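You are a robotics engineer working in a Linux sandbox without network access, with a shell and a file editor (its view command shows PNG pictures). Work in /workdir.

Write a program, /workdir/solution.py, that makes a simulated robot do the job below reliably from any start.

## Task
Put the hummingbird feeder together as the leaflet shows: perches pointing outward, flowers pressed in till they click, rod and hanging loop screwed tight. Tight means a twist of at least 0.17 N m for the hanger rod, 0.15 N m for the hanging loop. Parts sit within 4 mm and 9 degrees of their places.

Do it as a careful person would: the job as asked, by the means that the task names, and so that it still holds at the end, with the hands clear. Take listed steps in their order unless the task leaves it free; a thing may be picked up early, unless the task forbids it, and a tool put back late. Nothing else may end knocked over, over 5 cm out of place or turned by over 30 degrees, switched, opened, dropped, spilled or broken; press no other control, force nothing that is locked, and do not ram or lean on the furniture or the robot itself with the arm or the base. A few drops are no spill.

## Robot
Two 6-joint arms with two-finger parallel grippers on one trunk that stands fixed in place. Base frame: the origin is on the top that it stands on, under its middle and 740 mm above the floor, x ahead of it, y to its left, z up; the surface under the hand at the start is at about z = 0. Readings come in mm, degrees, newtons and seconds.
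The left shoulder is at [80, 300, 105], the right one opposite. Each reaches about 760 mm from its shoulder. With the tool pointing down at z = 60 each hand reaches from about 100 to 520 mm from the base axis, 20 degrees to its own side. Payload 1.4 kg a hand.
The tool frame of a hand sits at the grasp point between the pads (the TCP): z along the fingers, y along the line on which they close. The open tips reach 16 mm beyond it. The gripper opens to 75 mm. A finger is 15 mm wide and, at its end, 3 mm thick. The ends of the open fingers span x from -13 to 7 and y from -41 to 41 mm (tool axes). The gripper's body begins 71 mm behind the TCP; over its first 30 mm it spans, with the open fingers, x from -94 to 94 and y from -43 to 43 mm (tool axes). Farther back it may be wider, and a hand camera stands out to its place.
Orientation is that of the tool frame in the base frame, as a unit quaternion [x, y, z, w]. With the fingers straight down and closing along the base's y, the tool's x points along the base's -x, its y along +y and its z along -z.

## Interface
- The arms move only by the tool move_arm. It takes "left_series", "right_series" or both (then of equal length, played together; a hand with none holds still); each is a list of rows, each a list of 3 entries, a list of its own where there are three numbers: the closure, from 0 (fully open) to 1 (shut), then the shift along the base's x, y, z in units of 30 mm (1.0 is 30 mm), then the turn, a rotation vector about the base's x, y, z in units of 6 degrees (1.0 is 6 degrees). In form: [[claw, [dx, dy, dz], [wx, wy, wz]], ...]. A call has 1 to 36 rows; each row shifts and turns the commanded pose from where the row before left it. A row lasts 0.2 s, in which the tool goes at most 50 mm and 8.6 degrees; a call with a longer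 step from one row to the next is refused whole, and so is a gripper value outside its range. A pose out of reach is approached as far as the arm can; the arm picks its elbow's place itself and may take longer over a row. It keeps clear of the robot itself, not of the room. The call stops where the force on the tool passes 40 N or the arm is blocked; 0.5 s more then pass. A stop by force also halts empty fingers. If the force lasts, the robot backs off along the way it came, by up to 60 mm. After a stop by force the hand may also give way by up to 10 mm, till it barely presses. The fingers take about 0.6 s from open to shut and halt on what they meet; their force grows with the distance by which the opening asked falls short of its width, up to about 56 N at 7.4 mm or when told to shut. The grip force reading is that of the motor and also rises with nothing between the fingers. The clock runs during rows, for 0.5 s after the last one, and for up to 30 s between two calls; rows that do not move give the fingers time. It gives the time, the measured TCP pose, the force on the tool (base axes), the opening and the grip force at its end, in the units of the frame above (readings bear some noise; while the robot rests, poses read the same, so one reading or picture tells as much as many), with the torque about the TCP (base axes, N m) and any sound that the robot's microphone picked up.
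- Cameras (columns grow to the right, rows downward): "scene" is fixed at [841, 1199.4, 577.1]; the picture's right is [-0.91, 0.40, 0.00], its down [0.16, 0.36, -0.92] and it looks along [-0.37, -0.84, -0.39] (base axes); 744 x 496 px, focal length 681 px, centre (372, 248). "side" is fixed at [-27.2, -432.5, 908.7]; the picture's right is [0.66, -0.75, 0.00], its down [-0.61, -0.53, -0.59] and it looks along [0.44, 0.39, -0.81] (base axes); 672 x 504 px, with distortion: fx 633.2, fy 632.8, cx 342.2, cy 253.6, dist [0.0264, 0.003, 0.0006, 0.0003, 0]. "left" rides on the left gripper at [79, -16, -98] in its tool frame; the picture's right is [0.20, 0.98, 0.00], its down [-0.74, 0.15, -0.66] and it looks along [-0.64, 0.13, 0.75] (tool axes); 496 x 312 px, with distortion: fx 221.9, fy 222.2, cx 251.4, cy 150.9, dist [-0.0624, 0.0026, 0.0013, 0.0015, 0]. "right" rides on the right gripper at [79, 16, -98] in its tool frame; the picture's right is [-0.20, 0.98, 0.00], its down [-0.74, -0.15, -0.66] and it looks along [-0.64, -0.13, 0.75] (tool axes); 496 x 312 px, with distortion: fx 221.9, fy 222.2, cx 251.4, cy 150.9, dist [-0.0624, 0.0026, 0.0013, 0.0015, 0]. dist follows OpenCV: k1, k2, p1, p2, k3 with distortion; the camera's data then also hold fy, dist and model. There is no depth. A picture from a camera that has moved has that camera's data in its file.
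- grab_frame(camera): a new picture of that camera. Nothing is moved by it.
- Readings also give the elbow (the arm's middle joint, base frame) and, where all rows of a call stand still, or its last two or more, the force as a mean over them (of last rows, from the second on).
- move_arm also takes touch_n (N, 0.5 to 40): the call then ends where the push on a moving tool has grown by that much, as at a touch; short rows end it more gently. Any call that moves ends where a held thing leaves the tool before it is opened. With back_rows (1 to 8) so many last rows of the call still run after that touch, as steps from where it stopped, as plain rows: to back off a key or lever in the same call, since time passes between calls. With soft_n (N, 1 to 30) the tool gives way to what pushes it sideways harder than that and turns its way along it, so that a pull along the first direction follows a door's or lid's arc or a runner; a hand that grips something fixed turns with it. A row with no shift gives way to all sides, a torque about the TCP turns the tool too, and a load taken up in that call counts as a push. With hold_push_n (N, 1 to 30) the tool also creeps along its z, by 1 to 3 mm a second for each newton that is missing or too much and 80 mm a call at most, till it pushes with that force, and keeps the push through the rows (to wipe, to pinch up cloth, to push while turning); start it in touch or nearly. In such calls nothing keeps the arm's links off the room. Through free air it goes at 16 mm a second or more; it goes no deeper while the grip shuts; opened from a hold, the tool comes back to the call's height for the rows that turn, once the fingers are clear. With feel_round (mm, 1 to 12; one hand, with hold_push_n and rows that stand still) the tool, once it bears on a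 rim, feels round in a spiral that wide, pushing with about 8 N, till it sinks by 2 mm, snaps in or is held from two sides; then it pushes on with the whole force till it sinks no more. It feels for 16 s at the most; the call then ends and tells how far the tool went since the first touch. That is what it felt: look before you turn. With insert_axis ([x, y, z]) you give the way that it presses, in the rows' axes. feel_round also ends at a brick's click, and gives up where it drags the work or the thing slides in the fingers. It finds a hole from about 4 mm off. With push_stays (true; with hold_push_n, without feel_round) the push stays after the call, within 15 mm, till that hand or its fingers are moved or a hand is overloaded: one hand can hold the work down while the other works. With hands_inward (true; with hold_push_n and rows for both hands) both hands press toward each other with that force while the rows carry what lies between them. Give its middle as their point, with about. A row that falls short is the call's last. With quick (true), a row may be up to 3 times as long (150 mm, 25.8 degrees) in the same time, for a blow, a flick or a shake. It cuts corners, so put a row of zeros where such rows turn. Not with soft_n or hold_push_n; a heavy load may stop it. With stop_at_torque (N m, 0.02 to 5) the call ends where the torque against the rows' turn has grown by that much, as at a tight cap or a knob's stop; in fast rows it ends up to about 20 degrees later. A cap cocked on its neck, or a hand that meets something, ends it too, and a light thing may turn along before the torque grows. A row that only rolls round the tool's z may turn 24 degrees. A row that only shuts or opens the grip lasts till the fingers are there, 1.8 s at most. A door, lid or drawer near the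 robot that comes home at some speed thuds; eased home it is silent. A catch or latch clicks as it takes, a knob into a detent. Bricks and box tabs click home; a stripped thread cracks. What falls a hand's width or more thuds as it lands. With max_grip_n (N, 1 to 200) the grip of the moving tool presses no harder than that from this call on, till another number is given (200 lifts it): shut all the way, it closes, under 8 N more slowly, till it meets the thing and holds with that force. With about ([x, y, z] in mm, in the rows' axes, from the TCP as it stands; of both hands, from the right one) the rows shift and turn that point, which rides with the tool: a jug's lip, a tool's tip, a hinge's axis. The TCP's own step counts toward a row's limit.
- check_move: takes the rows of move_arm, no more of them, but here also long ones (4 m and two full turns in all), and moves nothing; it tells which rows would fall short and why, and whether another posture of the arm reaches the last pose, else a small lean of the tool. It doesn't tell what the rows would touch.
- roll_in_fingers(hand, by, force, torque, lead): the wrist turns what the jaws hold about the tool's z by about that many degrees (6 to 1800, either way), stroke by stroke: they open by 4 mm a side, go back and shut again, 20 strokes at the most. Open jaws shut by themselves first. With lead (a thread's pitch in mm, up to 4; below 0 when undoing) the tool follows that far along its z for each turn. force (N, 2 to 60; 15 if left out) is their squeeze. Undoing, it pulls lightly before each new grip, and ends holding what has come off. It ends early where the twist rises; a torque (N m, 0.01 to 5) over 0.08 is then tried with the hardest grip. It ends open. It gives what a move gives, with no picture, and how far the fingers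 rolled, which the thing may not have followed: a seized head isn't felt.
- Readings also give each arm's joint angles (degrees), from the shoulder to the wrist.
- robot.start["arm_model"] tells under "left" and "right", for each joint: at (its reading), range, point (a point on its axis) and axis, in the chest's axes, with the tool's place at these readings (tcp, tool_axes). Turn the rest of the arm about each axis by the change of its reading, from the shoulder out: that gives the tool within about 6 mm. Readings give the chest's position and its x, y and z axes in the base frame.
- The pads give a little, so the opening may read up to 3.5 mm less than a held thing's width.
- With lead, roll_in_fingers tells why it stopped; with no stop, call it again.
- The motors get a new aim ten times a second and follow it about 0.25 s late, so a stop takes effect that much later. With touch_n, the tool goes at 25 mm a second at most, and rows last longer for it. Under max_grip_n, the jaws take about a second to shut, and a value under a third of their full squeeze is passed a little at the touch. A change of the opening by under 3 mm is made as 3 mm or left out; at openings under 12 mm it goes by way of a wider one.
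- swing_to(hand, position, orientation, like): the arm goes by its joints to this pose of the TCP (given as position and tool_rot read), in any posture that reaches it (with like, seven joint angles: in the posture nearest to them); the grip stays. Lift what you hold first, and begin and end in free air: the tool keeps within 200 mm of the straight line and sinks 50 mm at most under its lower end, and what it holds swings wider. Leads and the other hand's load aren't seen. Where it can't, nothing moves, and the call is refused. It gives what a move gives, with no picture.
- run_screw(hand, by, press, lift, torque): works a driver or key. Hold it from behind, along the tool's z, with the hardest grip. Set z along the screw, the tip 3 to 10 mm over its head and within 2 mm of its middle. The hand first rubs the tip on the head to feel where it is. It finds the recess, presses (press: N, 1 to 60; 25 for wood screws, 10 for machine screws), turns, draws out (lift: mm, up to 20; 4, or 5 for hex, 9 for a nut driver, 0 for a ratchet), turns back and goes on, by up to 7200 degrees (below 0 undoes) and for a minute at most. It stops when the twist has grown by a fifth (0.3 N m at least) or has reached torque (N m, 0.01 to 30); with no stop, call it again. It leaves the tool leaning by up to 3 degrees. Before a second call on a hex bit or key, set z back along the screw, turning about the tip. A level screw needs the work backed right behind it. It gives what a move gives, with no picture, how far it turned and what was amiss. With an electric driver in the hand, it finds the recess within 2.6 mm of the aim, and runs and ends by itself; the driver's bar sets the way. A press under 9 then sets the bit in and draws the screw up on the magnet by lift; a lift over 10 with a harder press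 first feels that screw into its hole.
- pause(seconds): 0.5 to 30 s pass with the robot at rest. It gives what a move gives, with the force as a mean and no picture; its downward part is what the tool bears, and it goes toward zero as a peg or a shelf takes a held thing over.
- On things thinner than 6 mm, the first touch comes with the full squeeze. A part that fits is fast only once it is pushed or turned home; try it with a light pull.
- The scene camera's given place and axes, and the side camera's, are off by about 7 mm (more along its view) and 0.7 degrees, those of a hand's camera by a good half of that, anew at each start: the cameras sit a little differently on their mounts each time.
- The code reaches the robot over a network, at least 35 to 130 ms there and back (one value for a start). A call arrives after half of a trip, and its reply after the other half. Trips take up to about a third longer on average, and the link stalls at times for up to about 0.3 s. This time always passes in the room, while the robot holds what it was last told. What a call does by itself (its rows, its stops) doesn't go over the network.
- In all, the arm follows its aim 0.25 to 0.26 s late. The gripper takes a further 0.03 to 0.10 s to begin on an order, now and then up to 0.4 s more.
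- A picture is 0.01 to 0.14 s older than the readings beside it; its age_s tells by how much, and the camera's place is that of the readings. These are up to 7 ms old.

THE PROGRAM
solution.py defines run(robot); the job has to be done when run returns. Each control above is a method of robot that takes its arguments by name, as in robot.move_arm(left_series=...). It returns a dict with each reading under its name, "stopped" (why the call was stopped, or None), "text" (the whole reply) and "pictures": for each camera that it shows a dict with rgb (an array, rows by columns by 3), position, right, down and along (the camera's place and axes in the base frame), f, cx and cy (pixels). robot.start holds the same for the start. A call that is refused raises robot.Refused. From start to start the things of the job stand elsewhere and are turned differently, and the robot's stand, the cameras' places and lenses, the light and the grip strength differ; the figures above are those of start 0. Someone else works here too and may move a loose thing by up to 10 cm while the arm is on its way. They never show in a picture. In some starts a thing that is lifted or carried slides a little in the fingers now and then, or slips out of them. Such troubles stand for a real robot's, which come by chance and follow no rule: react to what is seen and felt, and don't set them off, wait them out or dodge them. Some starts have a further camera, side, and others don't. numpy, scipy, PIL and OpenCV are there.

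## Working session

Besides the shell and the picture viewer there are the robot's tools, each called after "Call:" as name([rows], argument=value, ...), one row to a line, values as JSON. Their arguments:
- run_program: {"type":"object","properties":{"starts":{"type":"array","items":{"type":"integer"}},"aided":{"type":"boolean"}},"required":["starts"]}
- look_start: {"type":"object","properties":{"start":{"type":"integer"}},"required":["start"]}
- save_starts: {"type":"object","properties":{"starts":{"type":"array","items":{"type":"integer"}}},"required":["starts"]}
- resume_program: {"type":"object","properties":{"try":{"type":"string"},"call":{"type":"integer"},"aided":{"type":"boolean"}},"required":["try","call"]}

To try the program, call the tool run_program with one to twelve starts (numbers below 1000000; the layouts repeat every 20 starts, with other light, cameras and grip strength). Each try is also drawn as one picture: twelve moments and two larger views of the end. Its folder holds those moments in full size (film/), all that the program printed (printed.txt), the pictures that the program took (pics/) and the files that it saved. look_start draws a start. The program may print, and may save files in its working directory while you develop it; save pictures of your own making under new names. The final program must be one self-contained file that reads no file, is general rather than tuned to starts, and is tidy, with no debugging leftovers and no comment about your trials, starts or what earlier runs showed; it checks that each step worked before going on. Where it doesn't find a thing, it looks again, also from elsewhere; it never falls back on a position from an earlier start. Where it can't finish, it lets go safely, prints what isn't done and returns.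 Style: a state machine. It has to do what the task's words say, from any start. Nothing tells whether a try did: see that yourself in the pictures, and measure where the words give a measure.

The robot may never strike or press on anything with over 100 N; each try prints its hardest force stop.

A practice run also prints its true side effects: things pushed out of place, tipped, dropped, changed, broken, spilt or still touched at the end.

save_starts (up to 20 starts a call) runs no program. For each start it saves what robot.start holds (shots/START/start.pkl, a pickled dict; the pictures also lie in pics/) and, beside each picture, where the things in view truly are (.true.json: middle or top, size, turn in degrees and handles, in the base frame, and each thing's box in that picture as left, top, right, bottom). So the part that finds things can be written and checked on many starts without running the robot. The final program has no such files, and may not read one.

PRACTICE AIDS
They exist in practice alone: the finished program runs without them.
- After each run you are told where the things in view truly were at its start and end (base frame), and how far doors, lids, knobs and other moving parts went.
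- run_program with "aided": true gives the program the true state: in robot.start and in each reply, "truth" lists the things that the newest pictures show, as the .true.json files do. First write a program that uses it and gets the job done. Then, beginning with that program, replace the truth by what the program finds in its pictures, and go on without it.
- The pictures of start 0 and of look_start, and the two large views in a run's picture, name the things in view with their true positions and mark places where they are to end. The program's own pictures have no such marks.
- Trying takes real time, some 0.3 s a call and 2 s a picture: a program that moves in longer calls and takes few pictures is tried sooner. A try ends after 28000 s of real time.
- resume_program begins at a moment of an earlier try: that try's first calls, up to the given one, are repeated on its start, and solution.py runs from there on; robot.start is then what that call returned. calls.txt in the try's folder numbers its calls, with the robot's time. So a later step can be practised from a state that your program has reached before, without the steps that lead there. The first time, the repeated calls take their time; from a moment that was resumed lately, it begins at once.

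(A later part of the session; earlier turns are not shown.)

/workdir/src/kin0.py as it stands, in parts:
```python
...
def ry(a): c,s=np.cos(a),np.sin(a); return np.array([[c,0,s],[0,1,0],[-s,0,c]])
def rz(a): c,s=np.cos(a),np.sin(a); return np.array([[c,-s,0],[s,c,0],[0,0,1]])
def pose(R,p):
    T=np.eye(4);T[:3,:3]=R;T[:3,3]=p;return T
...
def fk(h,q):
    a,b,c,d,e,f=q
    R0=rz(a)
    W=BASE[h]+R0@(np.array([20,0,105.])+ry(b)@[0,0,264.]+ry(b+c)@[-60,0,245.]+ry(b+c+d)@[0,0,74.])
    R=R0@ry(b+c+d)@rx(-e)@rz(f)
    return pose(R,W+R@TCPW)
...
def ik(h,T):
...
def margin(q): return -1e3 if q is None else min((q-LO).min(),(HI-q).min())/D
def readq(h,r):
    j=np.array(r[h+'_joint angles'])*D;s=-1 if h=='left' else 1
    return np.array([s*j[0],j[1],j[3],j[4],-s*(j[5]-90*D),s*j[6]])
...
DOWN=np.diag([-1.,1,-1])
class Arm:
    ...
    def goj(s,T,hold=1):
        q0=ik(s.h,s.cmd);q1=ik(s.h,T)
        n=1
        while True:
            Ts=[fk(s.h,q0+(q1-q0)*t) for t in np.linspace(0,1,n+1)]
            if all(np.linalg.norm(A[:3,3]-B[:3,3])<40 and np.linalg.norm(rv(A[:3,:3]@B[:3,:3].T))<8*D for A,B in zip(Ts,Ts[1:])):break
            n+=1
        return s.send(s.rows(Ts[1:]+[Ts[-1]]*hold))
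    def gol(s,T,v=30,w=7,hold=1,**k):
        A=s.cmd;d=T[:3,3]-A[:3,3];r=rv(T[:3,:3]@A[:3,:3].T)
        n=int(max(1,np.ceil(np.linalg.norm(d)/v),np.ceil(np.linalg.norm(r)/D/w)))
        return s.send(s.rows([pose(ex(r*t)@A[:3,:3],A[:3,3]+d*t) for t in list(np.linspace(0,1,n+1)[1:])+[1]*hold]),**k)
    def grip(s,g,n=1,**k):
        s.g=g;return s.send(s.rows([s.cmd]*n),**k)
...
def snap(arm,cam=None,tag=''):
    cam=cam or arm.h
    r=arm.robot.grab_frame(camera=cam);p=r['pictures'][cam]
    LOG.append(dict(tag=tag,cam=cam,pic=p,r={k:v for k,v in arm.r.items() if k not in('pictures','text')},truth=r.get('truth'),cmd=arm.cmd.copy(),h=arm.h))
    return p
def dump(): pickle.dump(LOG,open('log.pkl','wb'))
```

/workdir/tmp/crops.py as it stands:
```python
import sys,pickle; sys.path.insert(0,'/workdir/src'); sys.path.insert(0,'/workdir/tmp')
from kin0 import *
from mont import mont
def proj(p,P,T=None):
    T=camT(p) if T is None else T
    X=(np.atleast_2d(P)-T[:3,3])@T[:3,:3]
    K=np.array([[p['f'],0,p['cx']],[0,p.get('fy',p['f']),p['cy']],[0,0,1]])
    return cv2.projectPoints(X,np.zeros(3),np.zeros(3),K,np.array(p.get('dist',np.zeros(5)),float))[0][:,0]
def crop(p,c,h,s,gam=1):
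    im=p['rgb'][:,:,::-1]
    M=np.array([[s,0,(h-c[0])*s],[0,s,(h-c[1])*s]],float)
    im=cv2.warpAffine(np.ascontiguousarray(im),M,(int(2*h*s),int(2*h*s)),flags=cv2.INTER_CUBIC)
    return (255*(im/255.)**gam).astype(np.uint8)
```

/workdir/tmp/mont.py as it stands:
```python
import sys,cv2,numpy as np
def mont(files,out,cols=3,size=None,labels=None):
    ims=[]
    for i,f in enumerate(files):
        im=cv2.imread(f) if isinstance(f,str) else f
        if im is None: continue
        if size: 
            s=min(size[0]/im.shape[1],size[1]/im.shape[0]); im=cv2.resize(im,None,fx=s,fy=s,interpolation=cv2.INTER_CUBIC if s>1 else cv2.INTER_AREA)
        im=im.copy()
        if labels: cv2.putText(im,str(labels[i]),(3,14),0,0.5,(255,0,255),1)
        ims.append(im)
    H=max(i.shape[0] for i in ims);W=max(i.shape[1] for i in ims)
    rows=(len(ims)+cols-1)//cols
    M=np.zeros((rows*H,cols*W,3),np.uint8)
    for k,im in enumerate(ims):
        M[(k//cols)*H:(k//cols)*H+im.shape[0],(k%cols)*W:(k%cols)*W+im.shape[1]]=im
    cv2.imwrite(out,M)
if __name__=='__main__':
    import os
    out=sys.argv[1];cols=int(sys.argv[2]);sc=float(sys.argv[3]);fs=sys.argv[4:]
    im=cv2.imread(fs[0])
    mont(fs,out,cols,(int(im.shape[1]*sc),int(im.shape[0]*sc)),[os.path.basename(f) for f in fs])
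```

View /workdir/tmp/a.png

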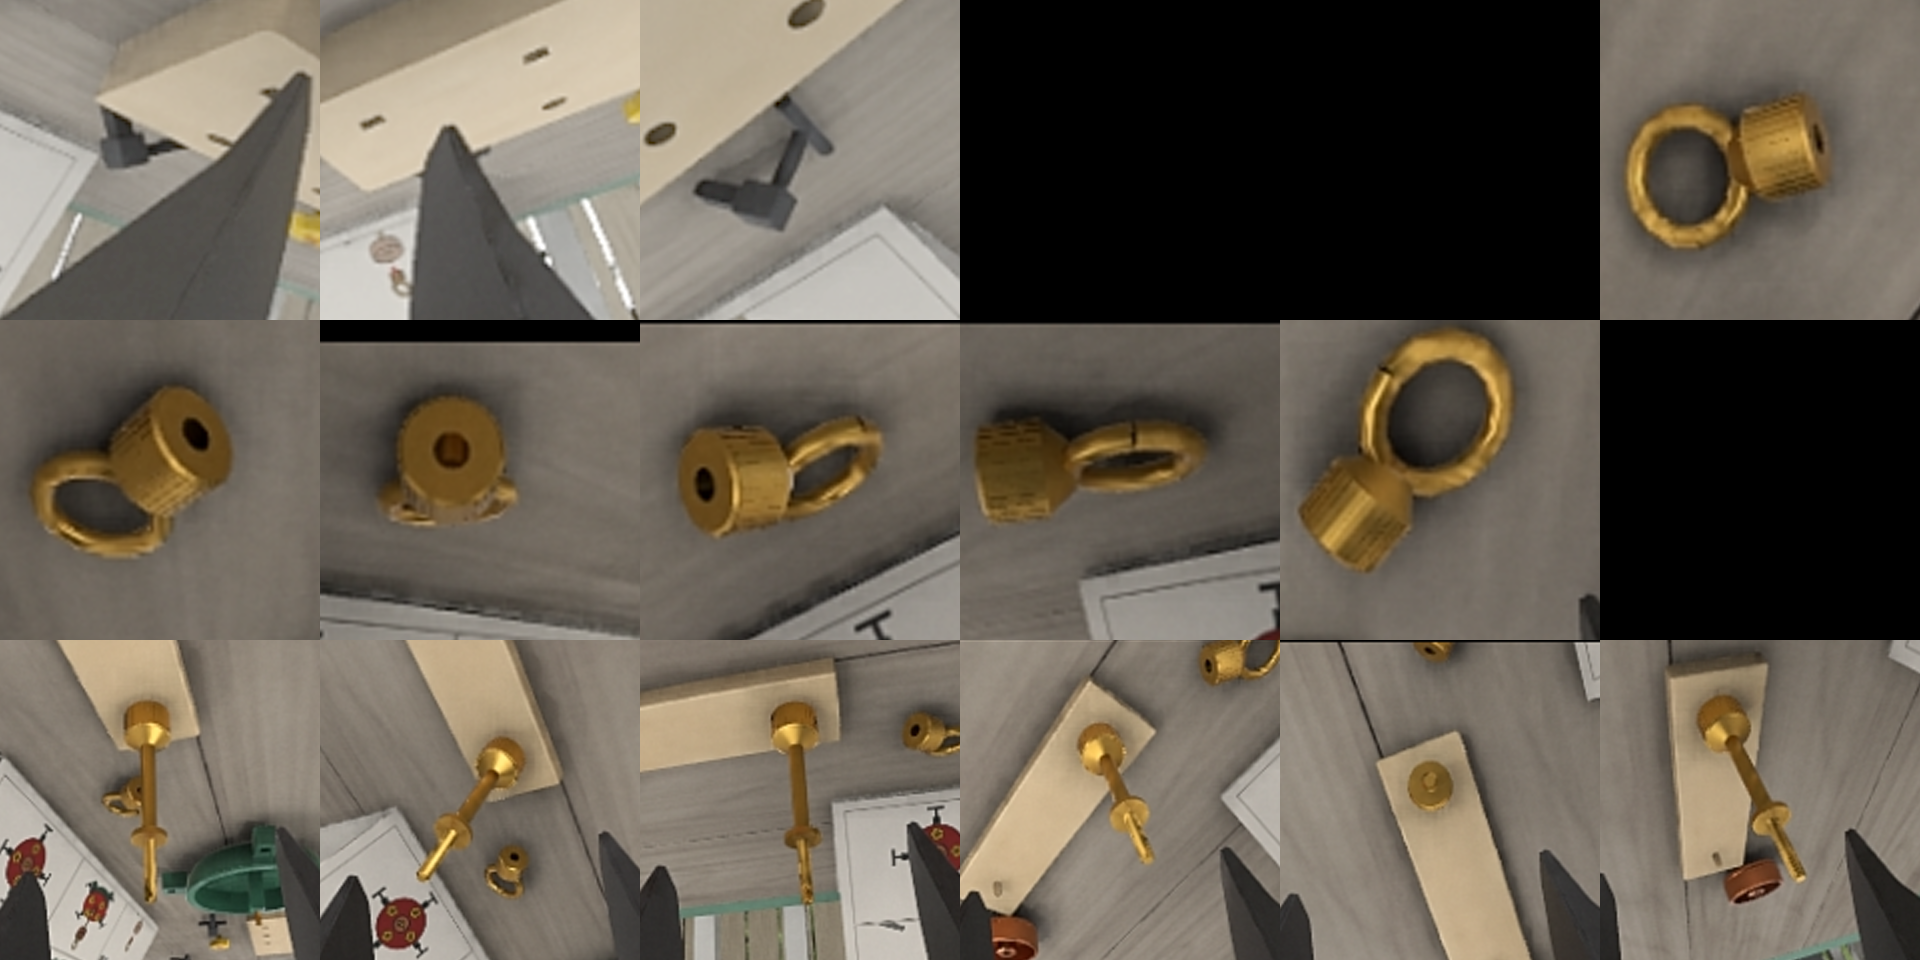

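View /workdir/tmp/b.png

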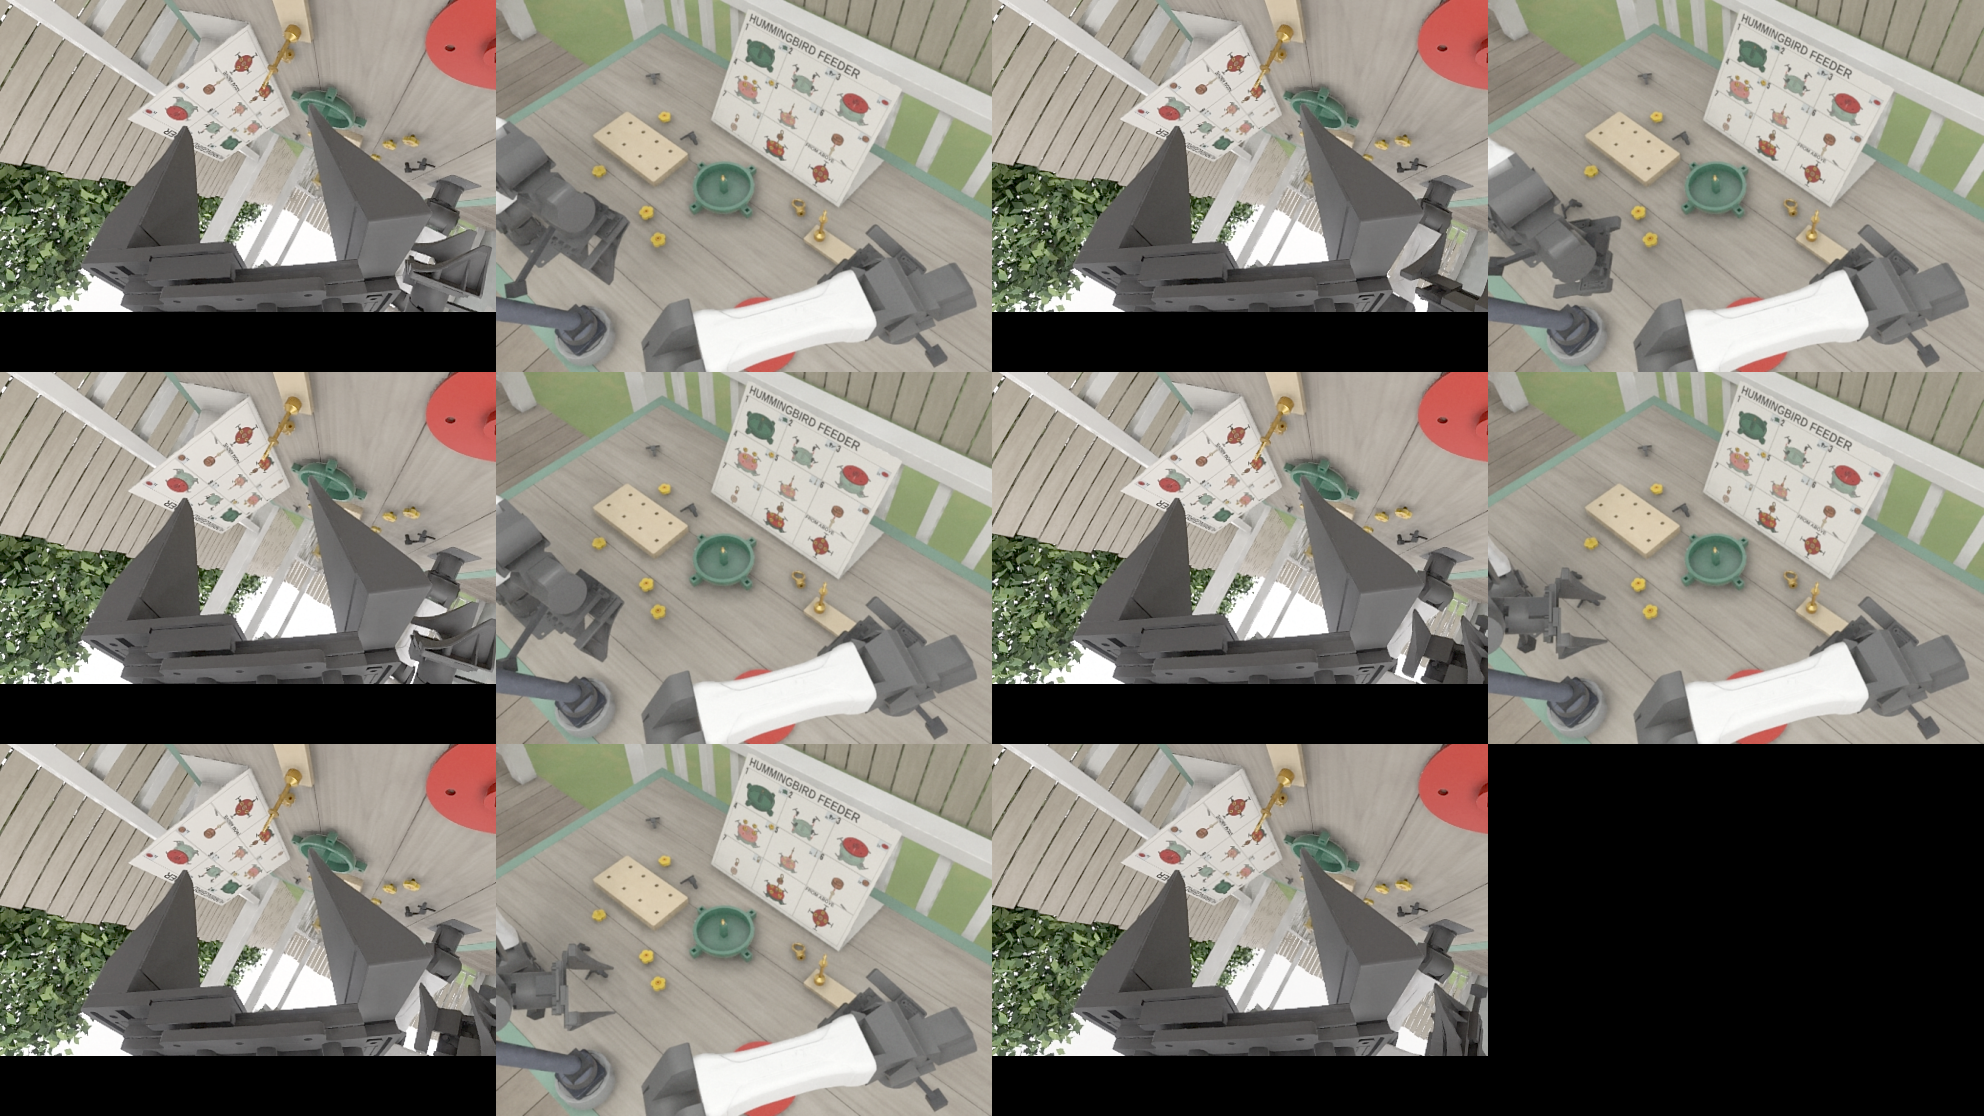

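```bash
cd /workdir; python3 -c "
import sys; sys.path.insert(0,'tmp')
from crops import *
np.set_printoptions(precision=1,suppress=True,linewidth=200)
L=pickle.load(open('runs/006_start0/log.pkl','rb'))
for l in L:
    if l['tag'] in('grips','gripsc','fing'): continue
    h=l['h'];print(l['tag'],h,l['cmd'][:3,3],l['r'][h+'_position'],(ik(h,l['cmd'])-readq(h,l['r']))/D,l['r'][h+'_wrist_force'])
print(L[-1]['r'])
"
```

```text
basin left [439.8  71.2 146.8] [438.9, 71.1, 150.6] [-0.2  0.2  0.4 -0.5  0.8 -0.4] [0.8, -0.1, 0.6]
basin left [385.8   5.  140.4] [405.8, 27.8, 131.8] [ -7.5   4.8 -10.3   9.    9.3   2.3] [4.2, -2.5, 1.3]
basin left [327.8  18.6 100.8] [347.1, 41.3, 100.2] [-9.6  3.4 -2.3  1.8 12.2  2.3] [1.6, -1.1, 1.4]
basin left [381.3  59.6 141. ] [390.5, 79.9, 141.7] [-4.8 -6.2 10.  -9.8  1.  11.3] [-2.9, 2.2, -0.5]
basin left [360.4 109.  104.9] [374.8, 128.9, 101.0] [-5.7 -7.3  8.9 -9.9  1.7  8.9] [0.5, -1.0, 0.8]
basin left [409.2 131.4 107.9] [421.5, 151.5, 104.5] [-1.6 -6.6  9.8 -8.1 -5.9 12.3] [0.7, -1.0, 0.5]
basin left [420.7  88.8 140.7] [432.7, 108.3, 127.5] [-0.9 -3.9  2.5  0.1 -5.9 15.7] [2.1, -1.3, 0.2]
perch2 left [192.9 218.3  59.9] [206.2, 235.9, 55.2] [-6.4 -6.2  2.4 -0.8 -4.6 11.6] [0.1, -0.4, 0.5]
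perch2 left [157.9 275.2  71.2] [169.9, 294.6, 126.7] [ 26.2 -24.9  20.2   3.8 -22.2  34.5] [0.2, 0.0, 1.0]
perch left [484.4 196.8  72.8] [255.1, 190.3, 62.8] [ 16.1  50.9 -58.7  13.2  13.4  -5. ] [0.2, 0.7, 0.5]
perch left [467.3 200.1  67.1] [236.7, 195.1, 68.6] [ 24.7  34.4 -16.9 -42.4   0.7  14.8] [0.6, 0.1, 1.2]
perch left [490.4 203.3  75.3] [262.6, 197.5, 79.0] [ 18.3  29.6 -31.7 -16.7  -2.1   2.9] [0.2, -0.7, 1.3]
perch left [493.3 239.6  71.1] [265.1, 237.3, 73.5] [  6.9  40.4 -41.8 -12.  -14.1 -17.8] [0.1, -0.4, 1.0]
perch left [487.4 171.6  59.6] [255.3, 195.6, 37.5] [ 13.6  31.6 -53.9   5.8  14.2   8.5] [0.4, -0.3, 0.3]
tray left [336.6 184.8 141.9] [125.6, 227.8, 167.8] [ 13.5  62.4 -31.2  -5.8  14.1 -19.8] [-0.4, 1.7, -0.8]
tray left [231.8 244.   78.7] [116.9, 229.8, 161.4] [-21.6  -3.3  30.8 -44.   42.1  15.4] [-0.1, -1.8, 1.6]
tray left [349.1 247.6 169.3] [126.5, 234.2, 161.8] [-31.2  56.4 -26.6  -8.3  36.3 129.6] [-0.7, 0.7, 0.6]
tray left [283.3 354.6 112.4] [121.9, 236.8, 161.8] [ 45.6  28.2   7.1 -29.  -34.4 149.8] [-0.7, -0.7, 1.3]
loop right [482.8 -92.9  57.3] [481.4, -94.1, 66.7] [ 0.2  1.5 -0.2 -0.4 -0.6 -0.2] [-0.8, 0.2, 1.2]
loop right [ 510.5 -126.6   72.2] [509.7, -125.3, 63.0] [ 0.2 -1.9  1.1 -1.  -1.1  0.8] [5.4, 0.4, 1.0]
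loop right [ 501.3 -153.    64.7] [504.0, -153.2, 76.6] [-0.2  1.1  1.2 -1.2  0.5  0.6] [-0.8, -0.2, 1.6]
loop right [ 494.1 -144.6   66.8] [493.9, -145.9, 77.8] [ 0.3  1.2  0.7 -1.3 -0.4  0.4] [-0.4, 0.1, 2.8]
loop right [496.7 -99.6  66. ] [492.5, -101.3, 76.3] [-0.4  1.7 -1.  -0.6  0.9  0.2] [-2.1, -0.4, 0.6]
loop right [ 501.8 -139.9   69.7] [497.6, -141.8, 59.1] [ 0.4 -1.1 -0.4 -0.3 -0.9  0.6] [3.1, 1.8, 0.3]
rod right [ 456.5 -277.3  147.2] [452.5, -281.6, 145.2] [ 0.2  1.1 -1.7  1.6  1.  -4.6] [2.1, -0.5, 0.9]
rod right [ 425.1 -219.   162. ] [423.7, -219.4, 157.0] [ 0.  -0.3 -0.5  0.5  0.2 -3. ] [2.8, 2.0, 1.0]
rod right [ 402.6 -209.2  148.2] [398.8, -209.4, 143.4] [-0.  -0.5 -0.2 -1.   0.5 -3.1] [2.9, 1.1, 1.5]
rod right [ 433.  -205.7  165.6] [428.5, -207.7, 171.1] [-0.   1.   0.  -1.5  1.3 -4.2] [-0.5, 0.3, 1.0]
rod right [ 452.8 -238.4  167. ] [450.7, -241.7, 160.3] [ 0.4 -1.4  0.6 -2.1  0.3 -2. ] [3.4, -1.4, 1.1]
rod right [ 429.6 -162.2  151.9] [424.7, -163.5, 142.9] [ 0.4 -0.6 -0.7 -1.3 -1.3 -3.4] [1.9, 1.2, 0.8]
cover right [ 206.8 -297.9   96. ] [201.9, -302.2, 96.1] [ 1.2  0.6 -0.1 -0.4  0.9 -3.3] [0.8, 0.3, 1.4]
cover right [ 206.7 -219.3  106. ] [202.9, -274.4, 90.7] [ 33.7  17.6  -6.4   7.5 -16.9  -3.7] [0.5, -0.6, -0.3]
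cover right [ 144.  -245.5   72.2] [154.9, -307.0, 145.0] [ 60.7  26.9  16.    0.2 -26.2  74.6] [-0.1, 0.7, 1.4]
cover right [ 192.1 -196.5   91.9] [155.2, -299.6, 164.7] [ 9.6 32.4  0.6 -6.8 -5.  94.8] [1.3, -0.6, 2.1]
grip left [330.  30. 200.] [74.2, 14.1, 167.2] [ 38.   21.8 -27.8  -4.   -6.2  80.7] [1.1, 1.4, -1.6]
grip left [330.  30. 200.] [76.5, 8.0, 172.5] [ 38.3   1.2  -2.  -18.2 -10.1  85.9] [0.6, 2.0, -0.9]
grip left [330.  30. 200.] [66.0, 18.7, 163.3] [ 47.4  16.6 -19.9  -7.7 -11.4  23.9] [-0.7, -2.6, 1.6]
grip left [380.  30. 230.] [113.7, 15.6, 191.3] [ 67.5   3.5   5.2 -49.8 -62.1  28.8] [-0.8, -1.7, 1.5]
grip left [380.  30. 230.] [114.8, 16.7, 191.9] [ 58.5   4.3  13.9 -60.  -54.3 112. ] [0.4, -0.4, 0.9]
grip left [380.  30. 230.] [115.6, 17.4, 190.9] [ 58.6   4.   13.8 -60.1 -54.5 111.1] [0.9, 0.7, 0.4]
{'stopped': None, 'clock': 198.0, 'left_position': [115.6, 17.4, 190.9], 'left_tool_rot': [0.419, 0.704, -0.042, 0.572], 'left_wrist_force': [0.9, 0.7, 0.4], 'left_mean force': [0.84, 0.13, 0.27], 'left_ft_torque': [-0.02, 0.01, -0.05], 'left_grip_width': 0.0, 'left_grasp_force': 42.9, 'left_joint angles': [108.6, -19.5, 0.0, 125.7, 36.2, 154.4, 22.9], 'left_elbow': [81.8, 365.0, 353.9], 'right_position': [363.9, -377.8, 224.4], 'right_tool_rot': [0.659, -0.613, 0.055, -0.433], 'right_wrist_force': [1.3, 1.3, -0.4], 'right_mean force': [-0.15, 0.72, -0.62], 'right_ft_torque': [-0.05, 0.03, 0.0], 'right_grip_width': 75.0, 'right_grasp_force': 0.1, 'right_joint angles': [-32.7, -13.8, 0.0, 104.9, 68.0, 41.5, -117.2], 'right_elbow': [24.1, -276.9, 361.1], "left joints allow a turn about the tool's z of": [0.0, -60.0], 'chest position': [-0.0, -0.1, 105.0], 'chest axes': [[1.0, 0.0, 0.0], [0.0, 1.0, 0.0], [0.0, 0.0, 1.0]], 'truth': [{'name': 'feeder basin',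 'centre': [428.0, 37.0, 34.0], 'size': [190.0, 190.0, 68.0], 'yaw': -9.0, 'tilt': 0, 'foot_top_z': [0.0, 68.0]}, {'name': 'feeder cover', 'centre': [224.0, -247.0, 10.0], 'size': [149.0, 149.0, 20.0], 'yaw': -66.0, 'tilt': 0, 'foot_top_z': [0.0, 20.0]}, {'name': 'bird perch', 'centre': [593.0, 464.0, 6.0], 'size': [42.0, 42.0, 31.0], 'yaw': 56.0, 'tilt': 37, 'foot_top_z': [-19.0, 31.0]}, {'name': 'bird perch', 'centre': [498.0, 214.0, 6.0], 'size': [42.0, 42.0, 31.0], 'yaw': 81.0, 'tilt': 37, 'foot_top_z': [-19.0, 31.0]}, {'name': 'bird perch', 'centre': [168.0, 180.0, 6.0], 'size': [42.0, 42.0, 31.0], 'yaw': 112.0, 'tilt': 37, 'foot_top_z': [-19.0, 31.0]}, {'name': 'bird perch', 'centre': [178.0, 259.0, 6.0], 'size': [42.0, 42.0, 31.0], 'yaw': 154.0, 'tilt': 37, 'foot_top_z': [-19.0, 31.0]}, {'name': 'ant moat', 'centre': [504.0, -377.0, 16.0], 'size': [50.0, 50.0, 20.0], 'yaw': 89.0, 'tilt': 15, 'foot_top_z': [-2.0, 34.0]}, {'name': 'feeding flower', 'centre': [265.0, 126.0, 11.0], 'size': [31.0, 31.0, 21.0], 'yaw': -150.0, 'tilt': 0, 'foot_top_z': [0.0, 21.0]}, {'name': 'feeding flower', 'centre': [234.0, 53.0, 11.0], 'size': [31.0, 31.0, 21.0], 'yaw': -84.0, 'tilt': 0, 'foot_top_z': [0.0, 21.0]}, {'name': 'feeding flower', 'centre': [502.0, 318.0, 11.0], 'size': [31.0, 31.0, 21.0], 'yaw': -155.0, 'tilt': 0, 'foot_top_z': [0.0, 21.0]}, {'name': 'feeding flower', 'centre': [275.0, 313.0, 11.0], 'size': [31.0, 31.0, 21.0], 'yaw': -56.0, 'tilt': 180, 'foot_top_z': [0.0, 21.0]}, {'name': 'hanger rod', 'centre': [470.0, -210.0, 66.0], 'size': [24.0, 24.0, 107.0], 'yaw': -89.0, 'tilt': 0, 'foot_top_z': [12.0, 119.0]}, {'name': 'hanging loop', 'centre': [510.0, -124.0, 8.0], 'size': [34.0, 20.0, 51.0], 'yaw': 135.0, 'tilt': 101, 'foot_top_z': [-10.0, 25.0]}]}
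```

```bash
cd /workdir; cat >> src/kin0.py <<'E'
KNOWN=('stopped','text','pictures','truth','clock','chest position','chest axes')
def extra(r):
    return {k:v for k,v in r.items() if k not in KNOWN and not any(k.endswith(e) for e in ('_position','_tool_rot','_wrist_force','_mean force','_ft_torque','_grip_width','_grasp_force','_joint angles','_elbow',"tool's z of"))}
_send=Arm.send
def send(s,rows,**k):
    r=_send(s,rows,**k)
    if extra(r): print('EXTRA',s.h,extra(r))
    return r
Arm.send=send
def swing(s,T):
    s.r=s.robot.swing_to(hand=s.h,position=list(T[:3,3]),orientation=list(Rot.from_matrix(T[:3,:3]).as_quat()));s.cmd=T
    if extra(s.r) or s.r['stopped']: print('SWING',s.r['stopped'],extra(s.r))
Arm.swing=swing
np.set_printoptions(precision=2,suppress=True,linewidth=200)
E
cat > src/e3.py <<'E'
import sys; sys.path.insert(0,'/workdir/src')
from kin0 import *
def run(robot):
    rng=np.random.default_rng(0)
    L=Arm(robot,'left');R=Arm(robot,'right')
    def err(a): return (ik(a.h,a.cmd)-ik(a.h,a.T()))/D
    FR=[]
    try:
        for a in (L,R):
            T=fk(a.h,np.array([0,0,90,60,0,0])*D)
            t=a.r['clock'];a.swing(T);print('swing',a.r['clock']-t,err(a));a.grip(0,2);print(err(a))
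            t=a.r['clock'];a.swing(T);print('swing same',a.r['clock']-t,err(a))
        print(a.r['text'])
        a=L
        a.gol(pose(a.cmd[:3,:3],a.cmd[:3,3]+[0,0,250]));print(a.T()[:3,3],a.cmd[:3,3],a.r['text'][-400:])
        a.swing(fk(a.h,np.array([0,0,90,60,0,0])*D));print(err(a))
        for a in (L,R):
            for i in range(14):
                while 1:
                    q=np.array([rng.uniform(-30,30),rng.uniform(-10,50),rng.uniform(40,110),rng.uniform(10,75),rng.uniform(-40,40),rng.uniform(-80,80)])*D
                    T=fk(a.h,q)
                    if 150<T[2,3]<280 and 250<T[0,3]<500 and T[2,2]<-.3:break
                a.goj(T,1);FR.append((a.h,q,ik(a.h,a.T()),a.r))
                for k in range(4):
                    q=q+rng.choice([-1,1],6)*rng.uniform(2.5,4,6)*D*(1 if k<3 else .5)
                    a.goj(fk(a.h,q),k%2*2);FR.append((a.h,q,ik(a.h,a.T()),a.r))
            a.goj(fk(a.h,np.array([0,0,90,60,0,0])*D))
        pickle.dump(FR,open('fr.pkl','wb'))
        # gripper pictures
        R.goj(pose(rz(75*D)@ry(-50*D)@DOWN,[330,-130,270]))
        c=(R.cmd@R.X@[0,-70,250,1])[:3];print(c)
        n=0
        for Rl in [rz(az*D)@ry(-t*D)@DOWN@rz(ro*D) for az,t,ro in [(-40,20,-90),(-40,20,-45),(-40,20,0),(-40,20,45),(-40,20,90),(-10,60,90),(-10,60,0),(-10,60,-90),(-75,70,0),(-75,70,90),(10,85,0),(10,85,90)]]:
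            T=pose(Rl,c+Rl@[0,0,25])
            if margin(ik('left',T))>3:
                L.goj(T,2);snap(L,'right','grip');print(err(L))
                if n%3==0: L.grip(1,5);snap(L,'right','grip');L.grip(0,5)
                n+=1
    finally: dump()
E
cp src/e3.py solution.py
```

```text
(no output)
```

Call:
run_program(starts=[0])

```text
start 0: the program ran to its end; ended at 268 s after 187 calls; force stops 0; side effects: none; picture: runs/007_start0/film.png
truly, at the start (base frame, mm): feeder basin middle [428.0, 37.0, 34.0], turned -9.0 degrees; feeder cover middle [224.0, -247.0, 10.0], turned -66.0 degrees; bird perch middle [593.0, 464.0, 6.0], turned 56.0 degrees; bird perch middle [498.0, 214.0, 6.0], turned 81.0 degrees; bird perch middle [168.0, 180.0, 6.0], turned 112.0 degrees; bird perch middle [178.0, 259.0, 6.0], turned 154.0 degrees; ant moat middle [504.0, -377.0, 16.0], turned 89.0 degrees; feeding flower middle [265.0, 126.0, 11.0], turned -150.0 degrees; feeding flower middle [234.0, 53.0, 11.0], turned -84.0 degrees; feeding flower middle [502.0, 318.0, 11.0], turned -155.0 degrees; feeding flower middle [275.0, 313.0, 11.0], turned -56.0 degrees; hanger rod middle [470.0, -210.0, 66.0], turned -90.0 degrees; hanging loop middle [510.0, -124.0, 8.0], turned 135.0 degrees; leaflet middle [672.0, 12.0, 133.0], turned -92.0 degrees
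truly, at the end (base frame, mm): feeder basin middle [428.0, 37.0, 34.0], turned -9.0 degrees; feeder cover middle [224.0, -247.0, 10.0], turned -66.0 degrees; bird perch middle [593.0, 464.0, 6.0], turned 56.0 degrees; bird perch middle [498.0, 214.0, 6.0], turned 81.0 degrees; bird perch middle [168.0, 180.0, 6.0], turned 112.0 degrees; bird perch middle [178.0, 259.0, 6.0], turned 154.0 degrees; ant moat middle [504.0, -377.0, 16.0], turned 89.0 degrees; feeding flower middle [265.0, 126.0, 11.0], turned -150.0 degrees; feeding flower middle [234.0, 53.0, 11.0], turned -84.0 degrees; feeding flower middle [502.0, 318.0, 11.0], turned -155.0 degrees; feeding flower middle [275.0, 313.0, 11.0], turned -56.0 degrees; hanger rod middle [470.0, -210.0, 66.0], turned -90.0 degrees; hanging loop middle [510.0, -124.0, 8.0], turned 135.0 degrees; leaflet middle [672.0, 12.0, 133.0], turned -92.0 degrees
swing 1.1 [ 0.35  0.85  1.32 -1.9   0.6   0.51]
[ 0.31  0.41  0.93 -1.07  0.51  0.45]
swing same 0.7999999999999998 [ 0.29  0.44  0.88 -1.05  0.52  0.43]
swing 3.8 [-0.23  0.63  1.32 -2.3  -0.16 -0.04]
[-0.27  0.69  0.56 -0.76 -0.14 -0.07]
swing same 0.7000000000000002 [-0.27  0.7   0.53 -0.74 -0.14 -0.07]
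clock: 5.5
left_position: [404.6, 296.5, 204.8]
left_tool_rot: [0.0, 0.965, -0.006, 0.261]
left_wrist_force: [0.9, -0.7, 1.2]
left_ft_torque: [-0.01, 0.0, 0.06]
left_grip_width: 75.0
left_grasp_force: 0.1
left_joint angles: [0.2, -0.4, 0.0, 89.2, 61.1, 89.4, 0.4]
left_elbow: [78.0, 300.0, 369.0]
right_position: [404.4, -297.9, 204.9]
right_tool_rot: [-0.002, 0.965, 0.002, 0.263]
right_wrist_force: [0.3, -0.6, 1.2]
right_ft_torque: [-0.01, -0.02, 0.0]
right_grip_width: 75.0
right_grasp_force: 0.0
right_joint angles: [0.2, -0.7, 0.0, 89.5, 60.8, 89.8, 0.0]
right_elbow: [77.0, -300.1, 369.0]
chest position: [-0.0, -0.1, 105.0]
chest axes: [[1.0, 0.0, 0.0], [0.0, 1.0, 0.0], [0.0, 0.0, 1.0]]
EXTRA left {'left hand out of reach, approached as far as the arm can': 'row 4 (row 4: joint 4 at its end (1 is at the shoulder); short by 8.0 mm and 0.0 degrees)'}
[409.4 296.9 305.8] [406.99 300.   448.98]  0.965, 0.002, 0.262]
right_wrist_force: [-0.1, 0.6, 1.8]
right_ft_torque: [-0.01, 0.05, -0.03]
right_grip_width: 75.0
right_grasp_force: 0.1
right_joint angles: [0.2, -0.7, 0.0, 89.5, 60.8, 89.8, 0.0]
right_elbow: [77.0, -300.1, 369.0]
left joints allow a turn about the tool's z of: [120.0, -120.0]
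chest position: [-0.0, -0.1, 105.0]
chest axes: [[1.0, 0.0, 0.0], [0.0, 1.0, 0.0], [0.0, 0.0, 1.0]]
[ 0.12 -1.15  0.64 -2.55  0.61  0.27]
[368.23 -12.87 205.57]
[ 0.14  1.1  -1.72  1.13  0.27 -0.7 ]
[-0.33  1.04 -0.99  0.74  0.6   0.6 ]
[-0.36  0.72  0.06  0.    0.85  0.45]
[-0.5  -1.78  1.25 -1.16  0.88  0.44]
[-0.35 -1.51  0.87 -0.8   0.77  0.57]
EXTRA left {'left hand out of reach, approached as far as the arm can': 'row 4 (row 4: the arm would meet the other arm; short by 3.0 mm and 7.0 degrees)'}
[ -6.34  -8.98  22.29 -33.15  25.36 -13.41]
[ -6.35   7.26 -20.24  30.16  28.52 -29.13]
[  6.13  -7.41 -17.65  56.53 -18.85 -39.17]
[ -6.01 -11.57   7.64  -3.36  31.27 -25.95]
EXTRA left {'left hand out of reach, approached as far as the arm can': 'row 9 (row 9: joint 6 at its end (1 is at the shoulder); short by 2.0 mm and 4.0 degrees)'}
[ -4.04 -18.55  36.81 -52.97  11.94 -13.42]
[ -4.76  -3.91 -23.92  61.7   25.96 -21.35]
[ -4.93  10.51   2.15 -28.83  29.31  24.37]
```

```bash
cd /workdir; python3 -c "
import sys; sys.path.insert(0,'tmp')
from crops import *
FR=pickle.load(open('runs/007_start0/fr.pkl','rb'))
for h in ('left','right'):
    F=[f for f in FR if f[0]==h]
    C=np.array([f[1] for f in F])/D;Q=np.array([f[2] for f in F])/D
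    dq=np.diff(Q,axis=0);E=(C-Q)[1:];k=np.arange(1,len(F))%5
    for j in range(6):
      s=''
      for kk in ([0],[1,3],[2],[4]):
        for sg in (1,-1):
            m=(sg*dq[:,j]>.4)&np.isin(k,kk)
            s+=' %5.2f(%.2f)'%(E[m,j].mean(),E[m,j].std())
        s+=' |'
      print(h,j,s)
L=pickle.load(open('runs/007_start0/log.pkl','rb'))
mont([(255*(l['pic']['rgb'][:,:,::-1]/255)**.55).astype(np.uint8) for l in L][:9],'tmp/b.png',3,(650,420))
"
```

```text
left 0   0.26(0.11) -0.30(0.06) |  0.18(0.17) -0.22(0.19) |  0.15(0.15) -0.18(0.17) |  0.28(0.12) -0.15(0.19) |
left 1   0.87(0.20) -1.07(0.22) |  0.72(0.26) -0.90(0.46) |  0.73(0.29) -0.78(0.31) |  0.89(0.64) -0.96(0.44) |
left 2   1.09(0.30) -0.90(0.41) |  0.93(0.50) -1.13(0.48) |  0.51(0.63) -0.80(0.44) |  0.94(0.16) -0.92(0.00) |
left 3   0.70(0.44) -0.91(0.37) |  1.04(0.38) -1.17(0.39) |  0.66(0.32) -0.43(0.24) |  0.47(0.07) -0.85(0.39) |
left 4   0.99(0.19) -0.92(0.30) |  1.14(0.27) -1.14(0.29) |  0.73(0.23) -0.72(0.24) |  0.73(0.37) -0.84(0.10) |
left 5   0.81(0.08) -0.82(0.12) |  0.95(0.18) -0.86(0.17) |  0.60(0.17) -0.53(0.11) |  0.50(0.10) -0.40(0.15) |
right 0   0.18(0.22) -0.07(0.19) |  0.26(0.17) -0.22(0.20) |  0.27(0.28) -0.15(0.19) |  0.29(0.22) -0.22(0.20) |
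right 1   0.97(0.14) -0.97(0.30) |  0.92(0.27) -0.95(0.41) |  0.74(0.28) -0.81(0.45) |  0.96(0.29) -0.60(0.35) |
right 2   0.43(0.30) -1.02(0.33) |  0.60(0.39) -1.17(0.58) |  0.45(0.33) -0.75(0.46) |  0.17(0.63) -1.19(0.45) |
right 3   0.92(0.37) -0.86(0.43) |  1.19(0.23) -0.96(0.40) |  0.83(0.08) -0.68(0.23) |  1.17(0.29) -0.83(0.02) |
right 4   0.95(0.19) -1.04(0.30) |  1.03(0.25) -1.11(0.28) |  0.59(0.36) -0.78(0.35) |  0.58(0.04) -0.65(0.21) |
right 5   0.99(0.20) -0.78(0.25) |  0.93(0.21) -0.87(0.23) |  0.76(0.16) -0.60(0.14) |  0.43(0.30) -0.14(0.54) |
```

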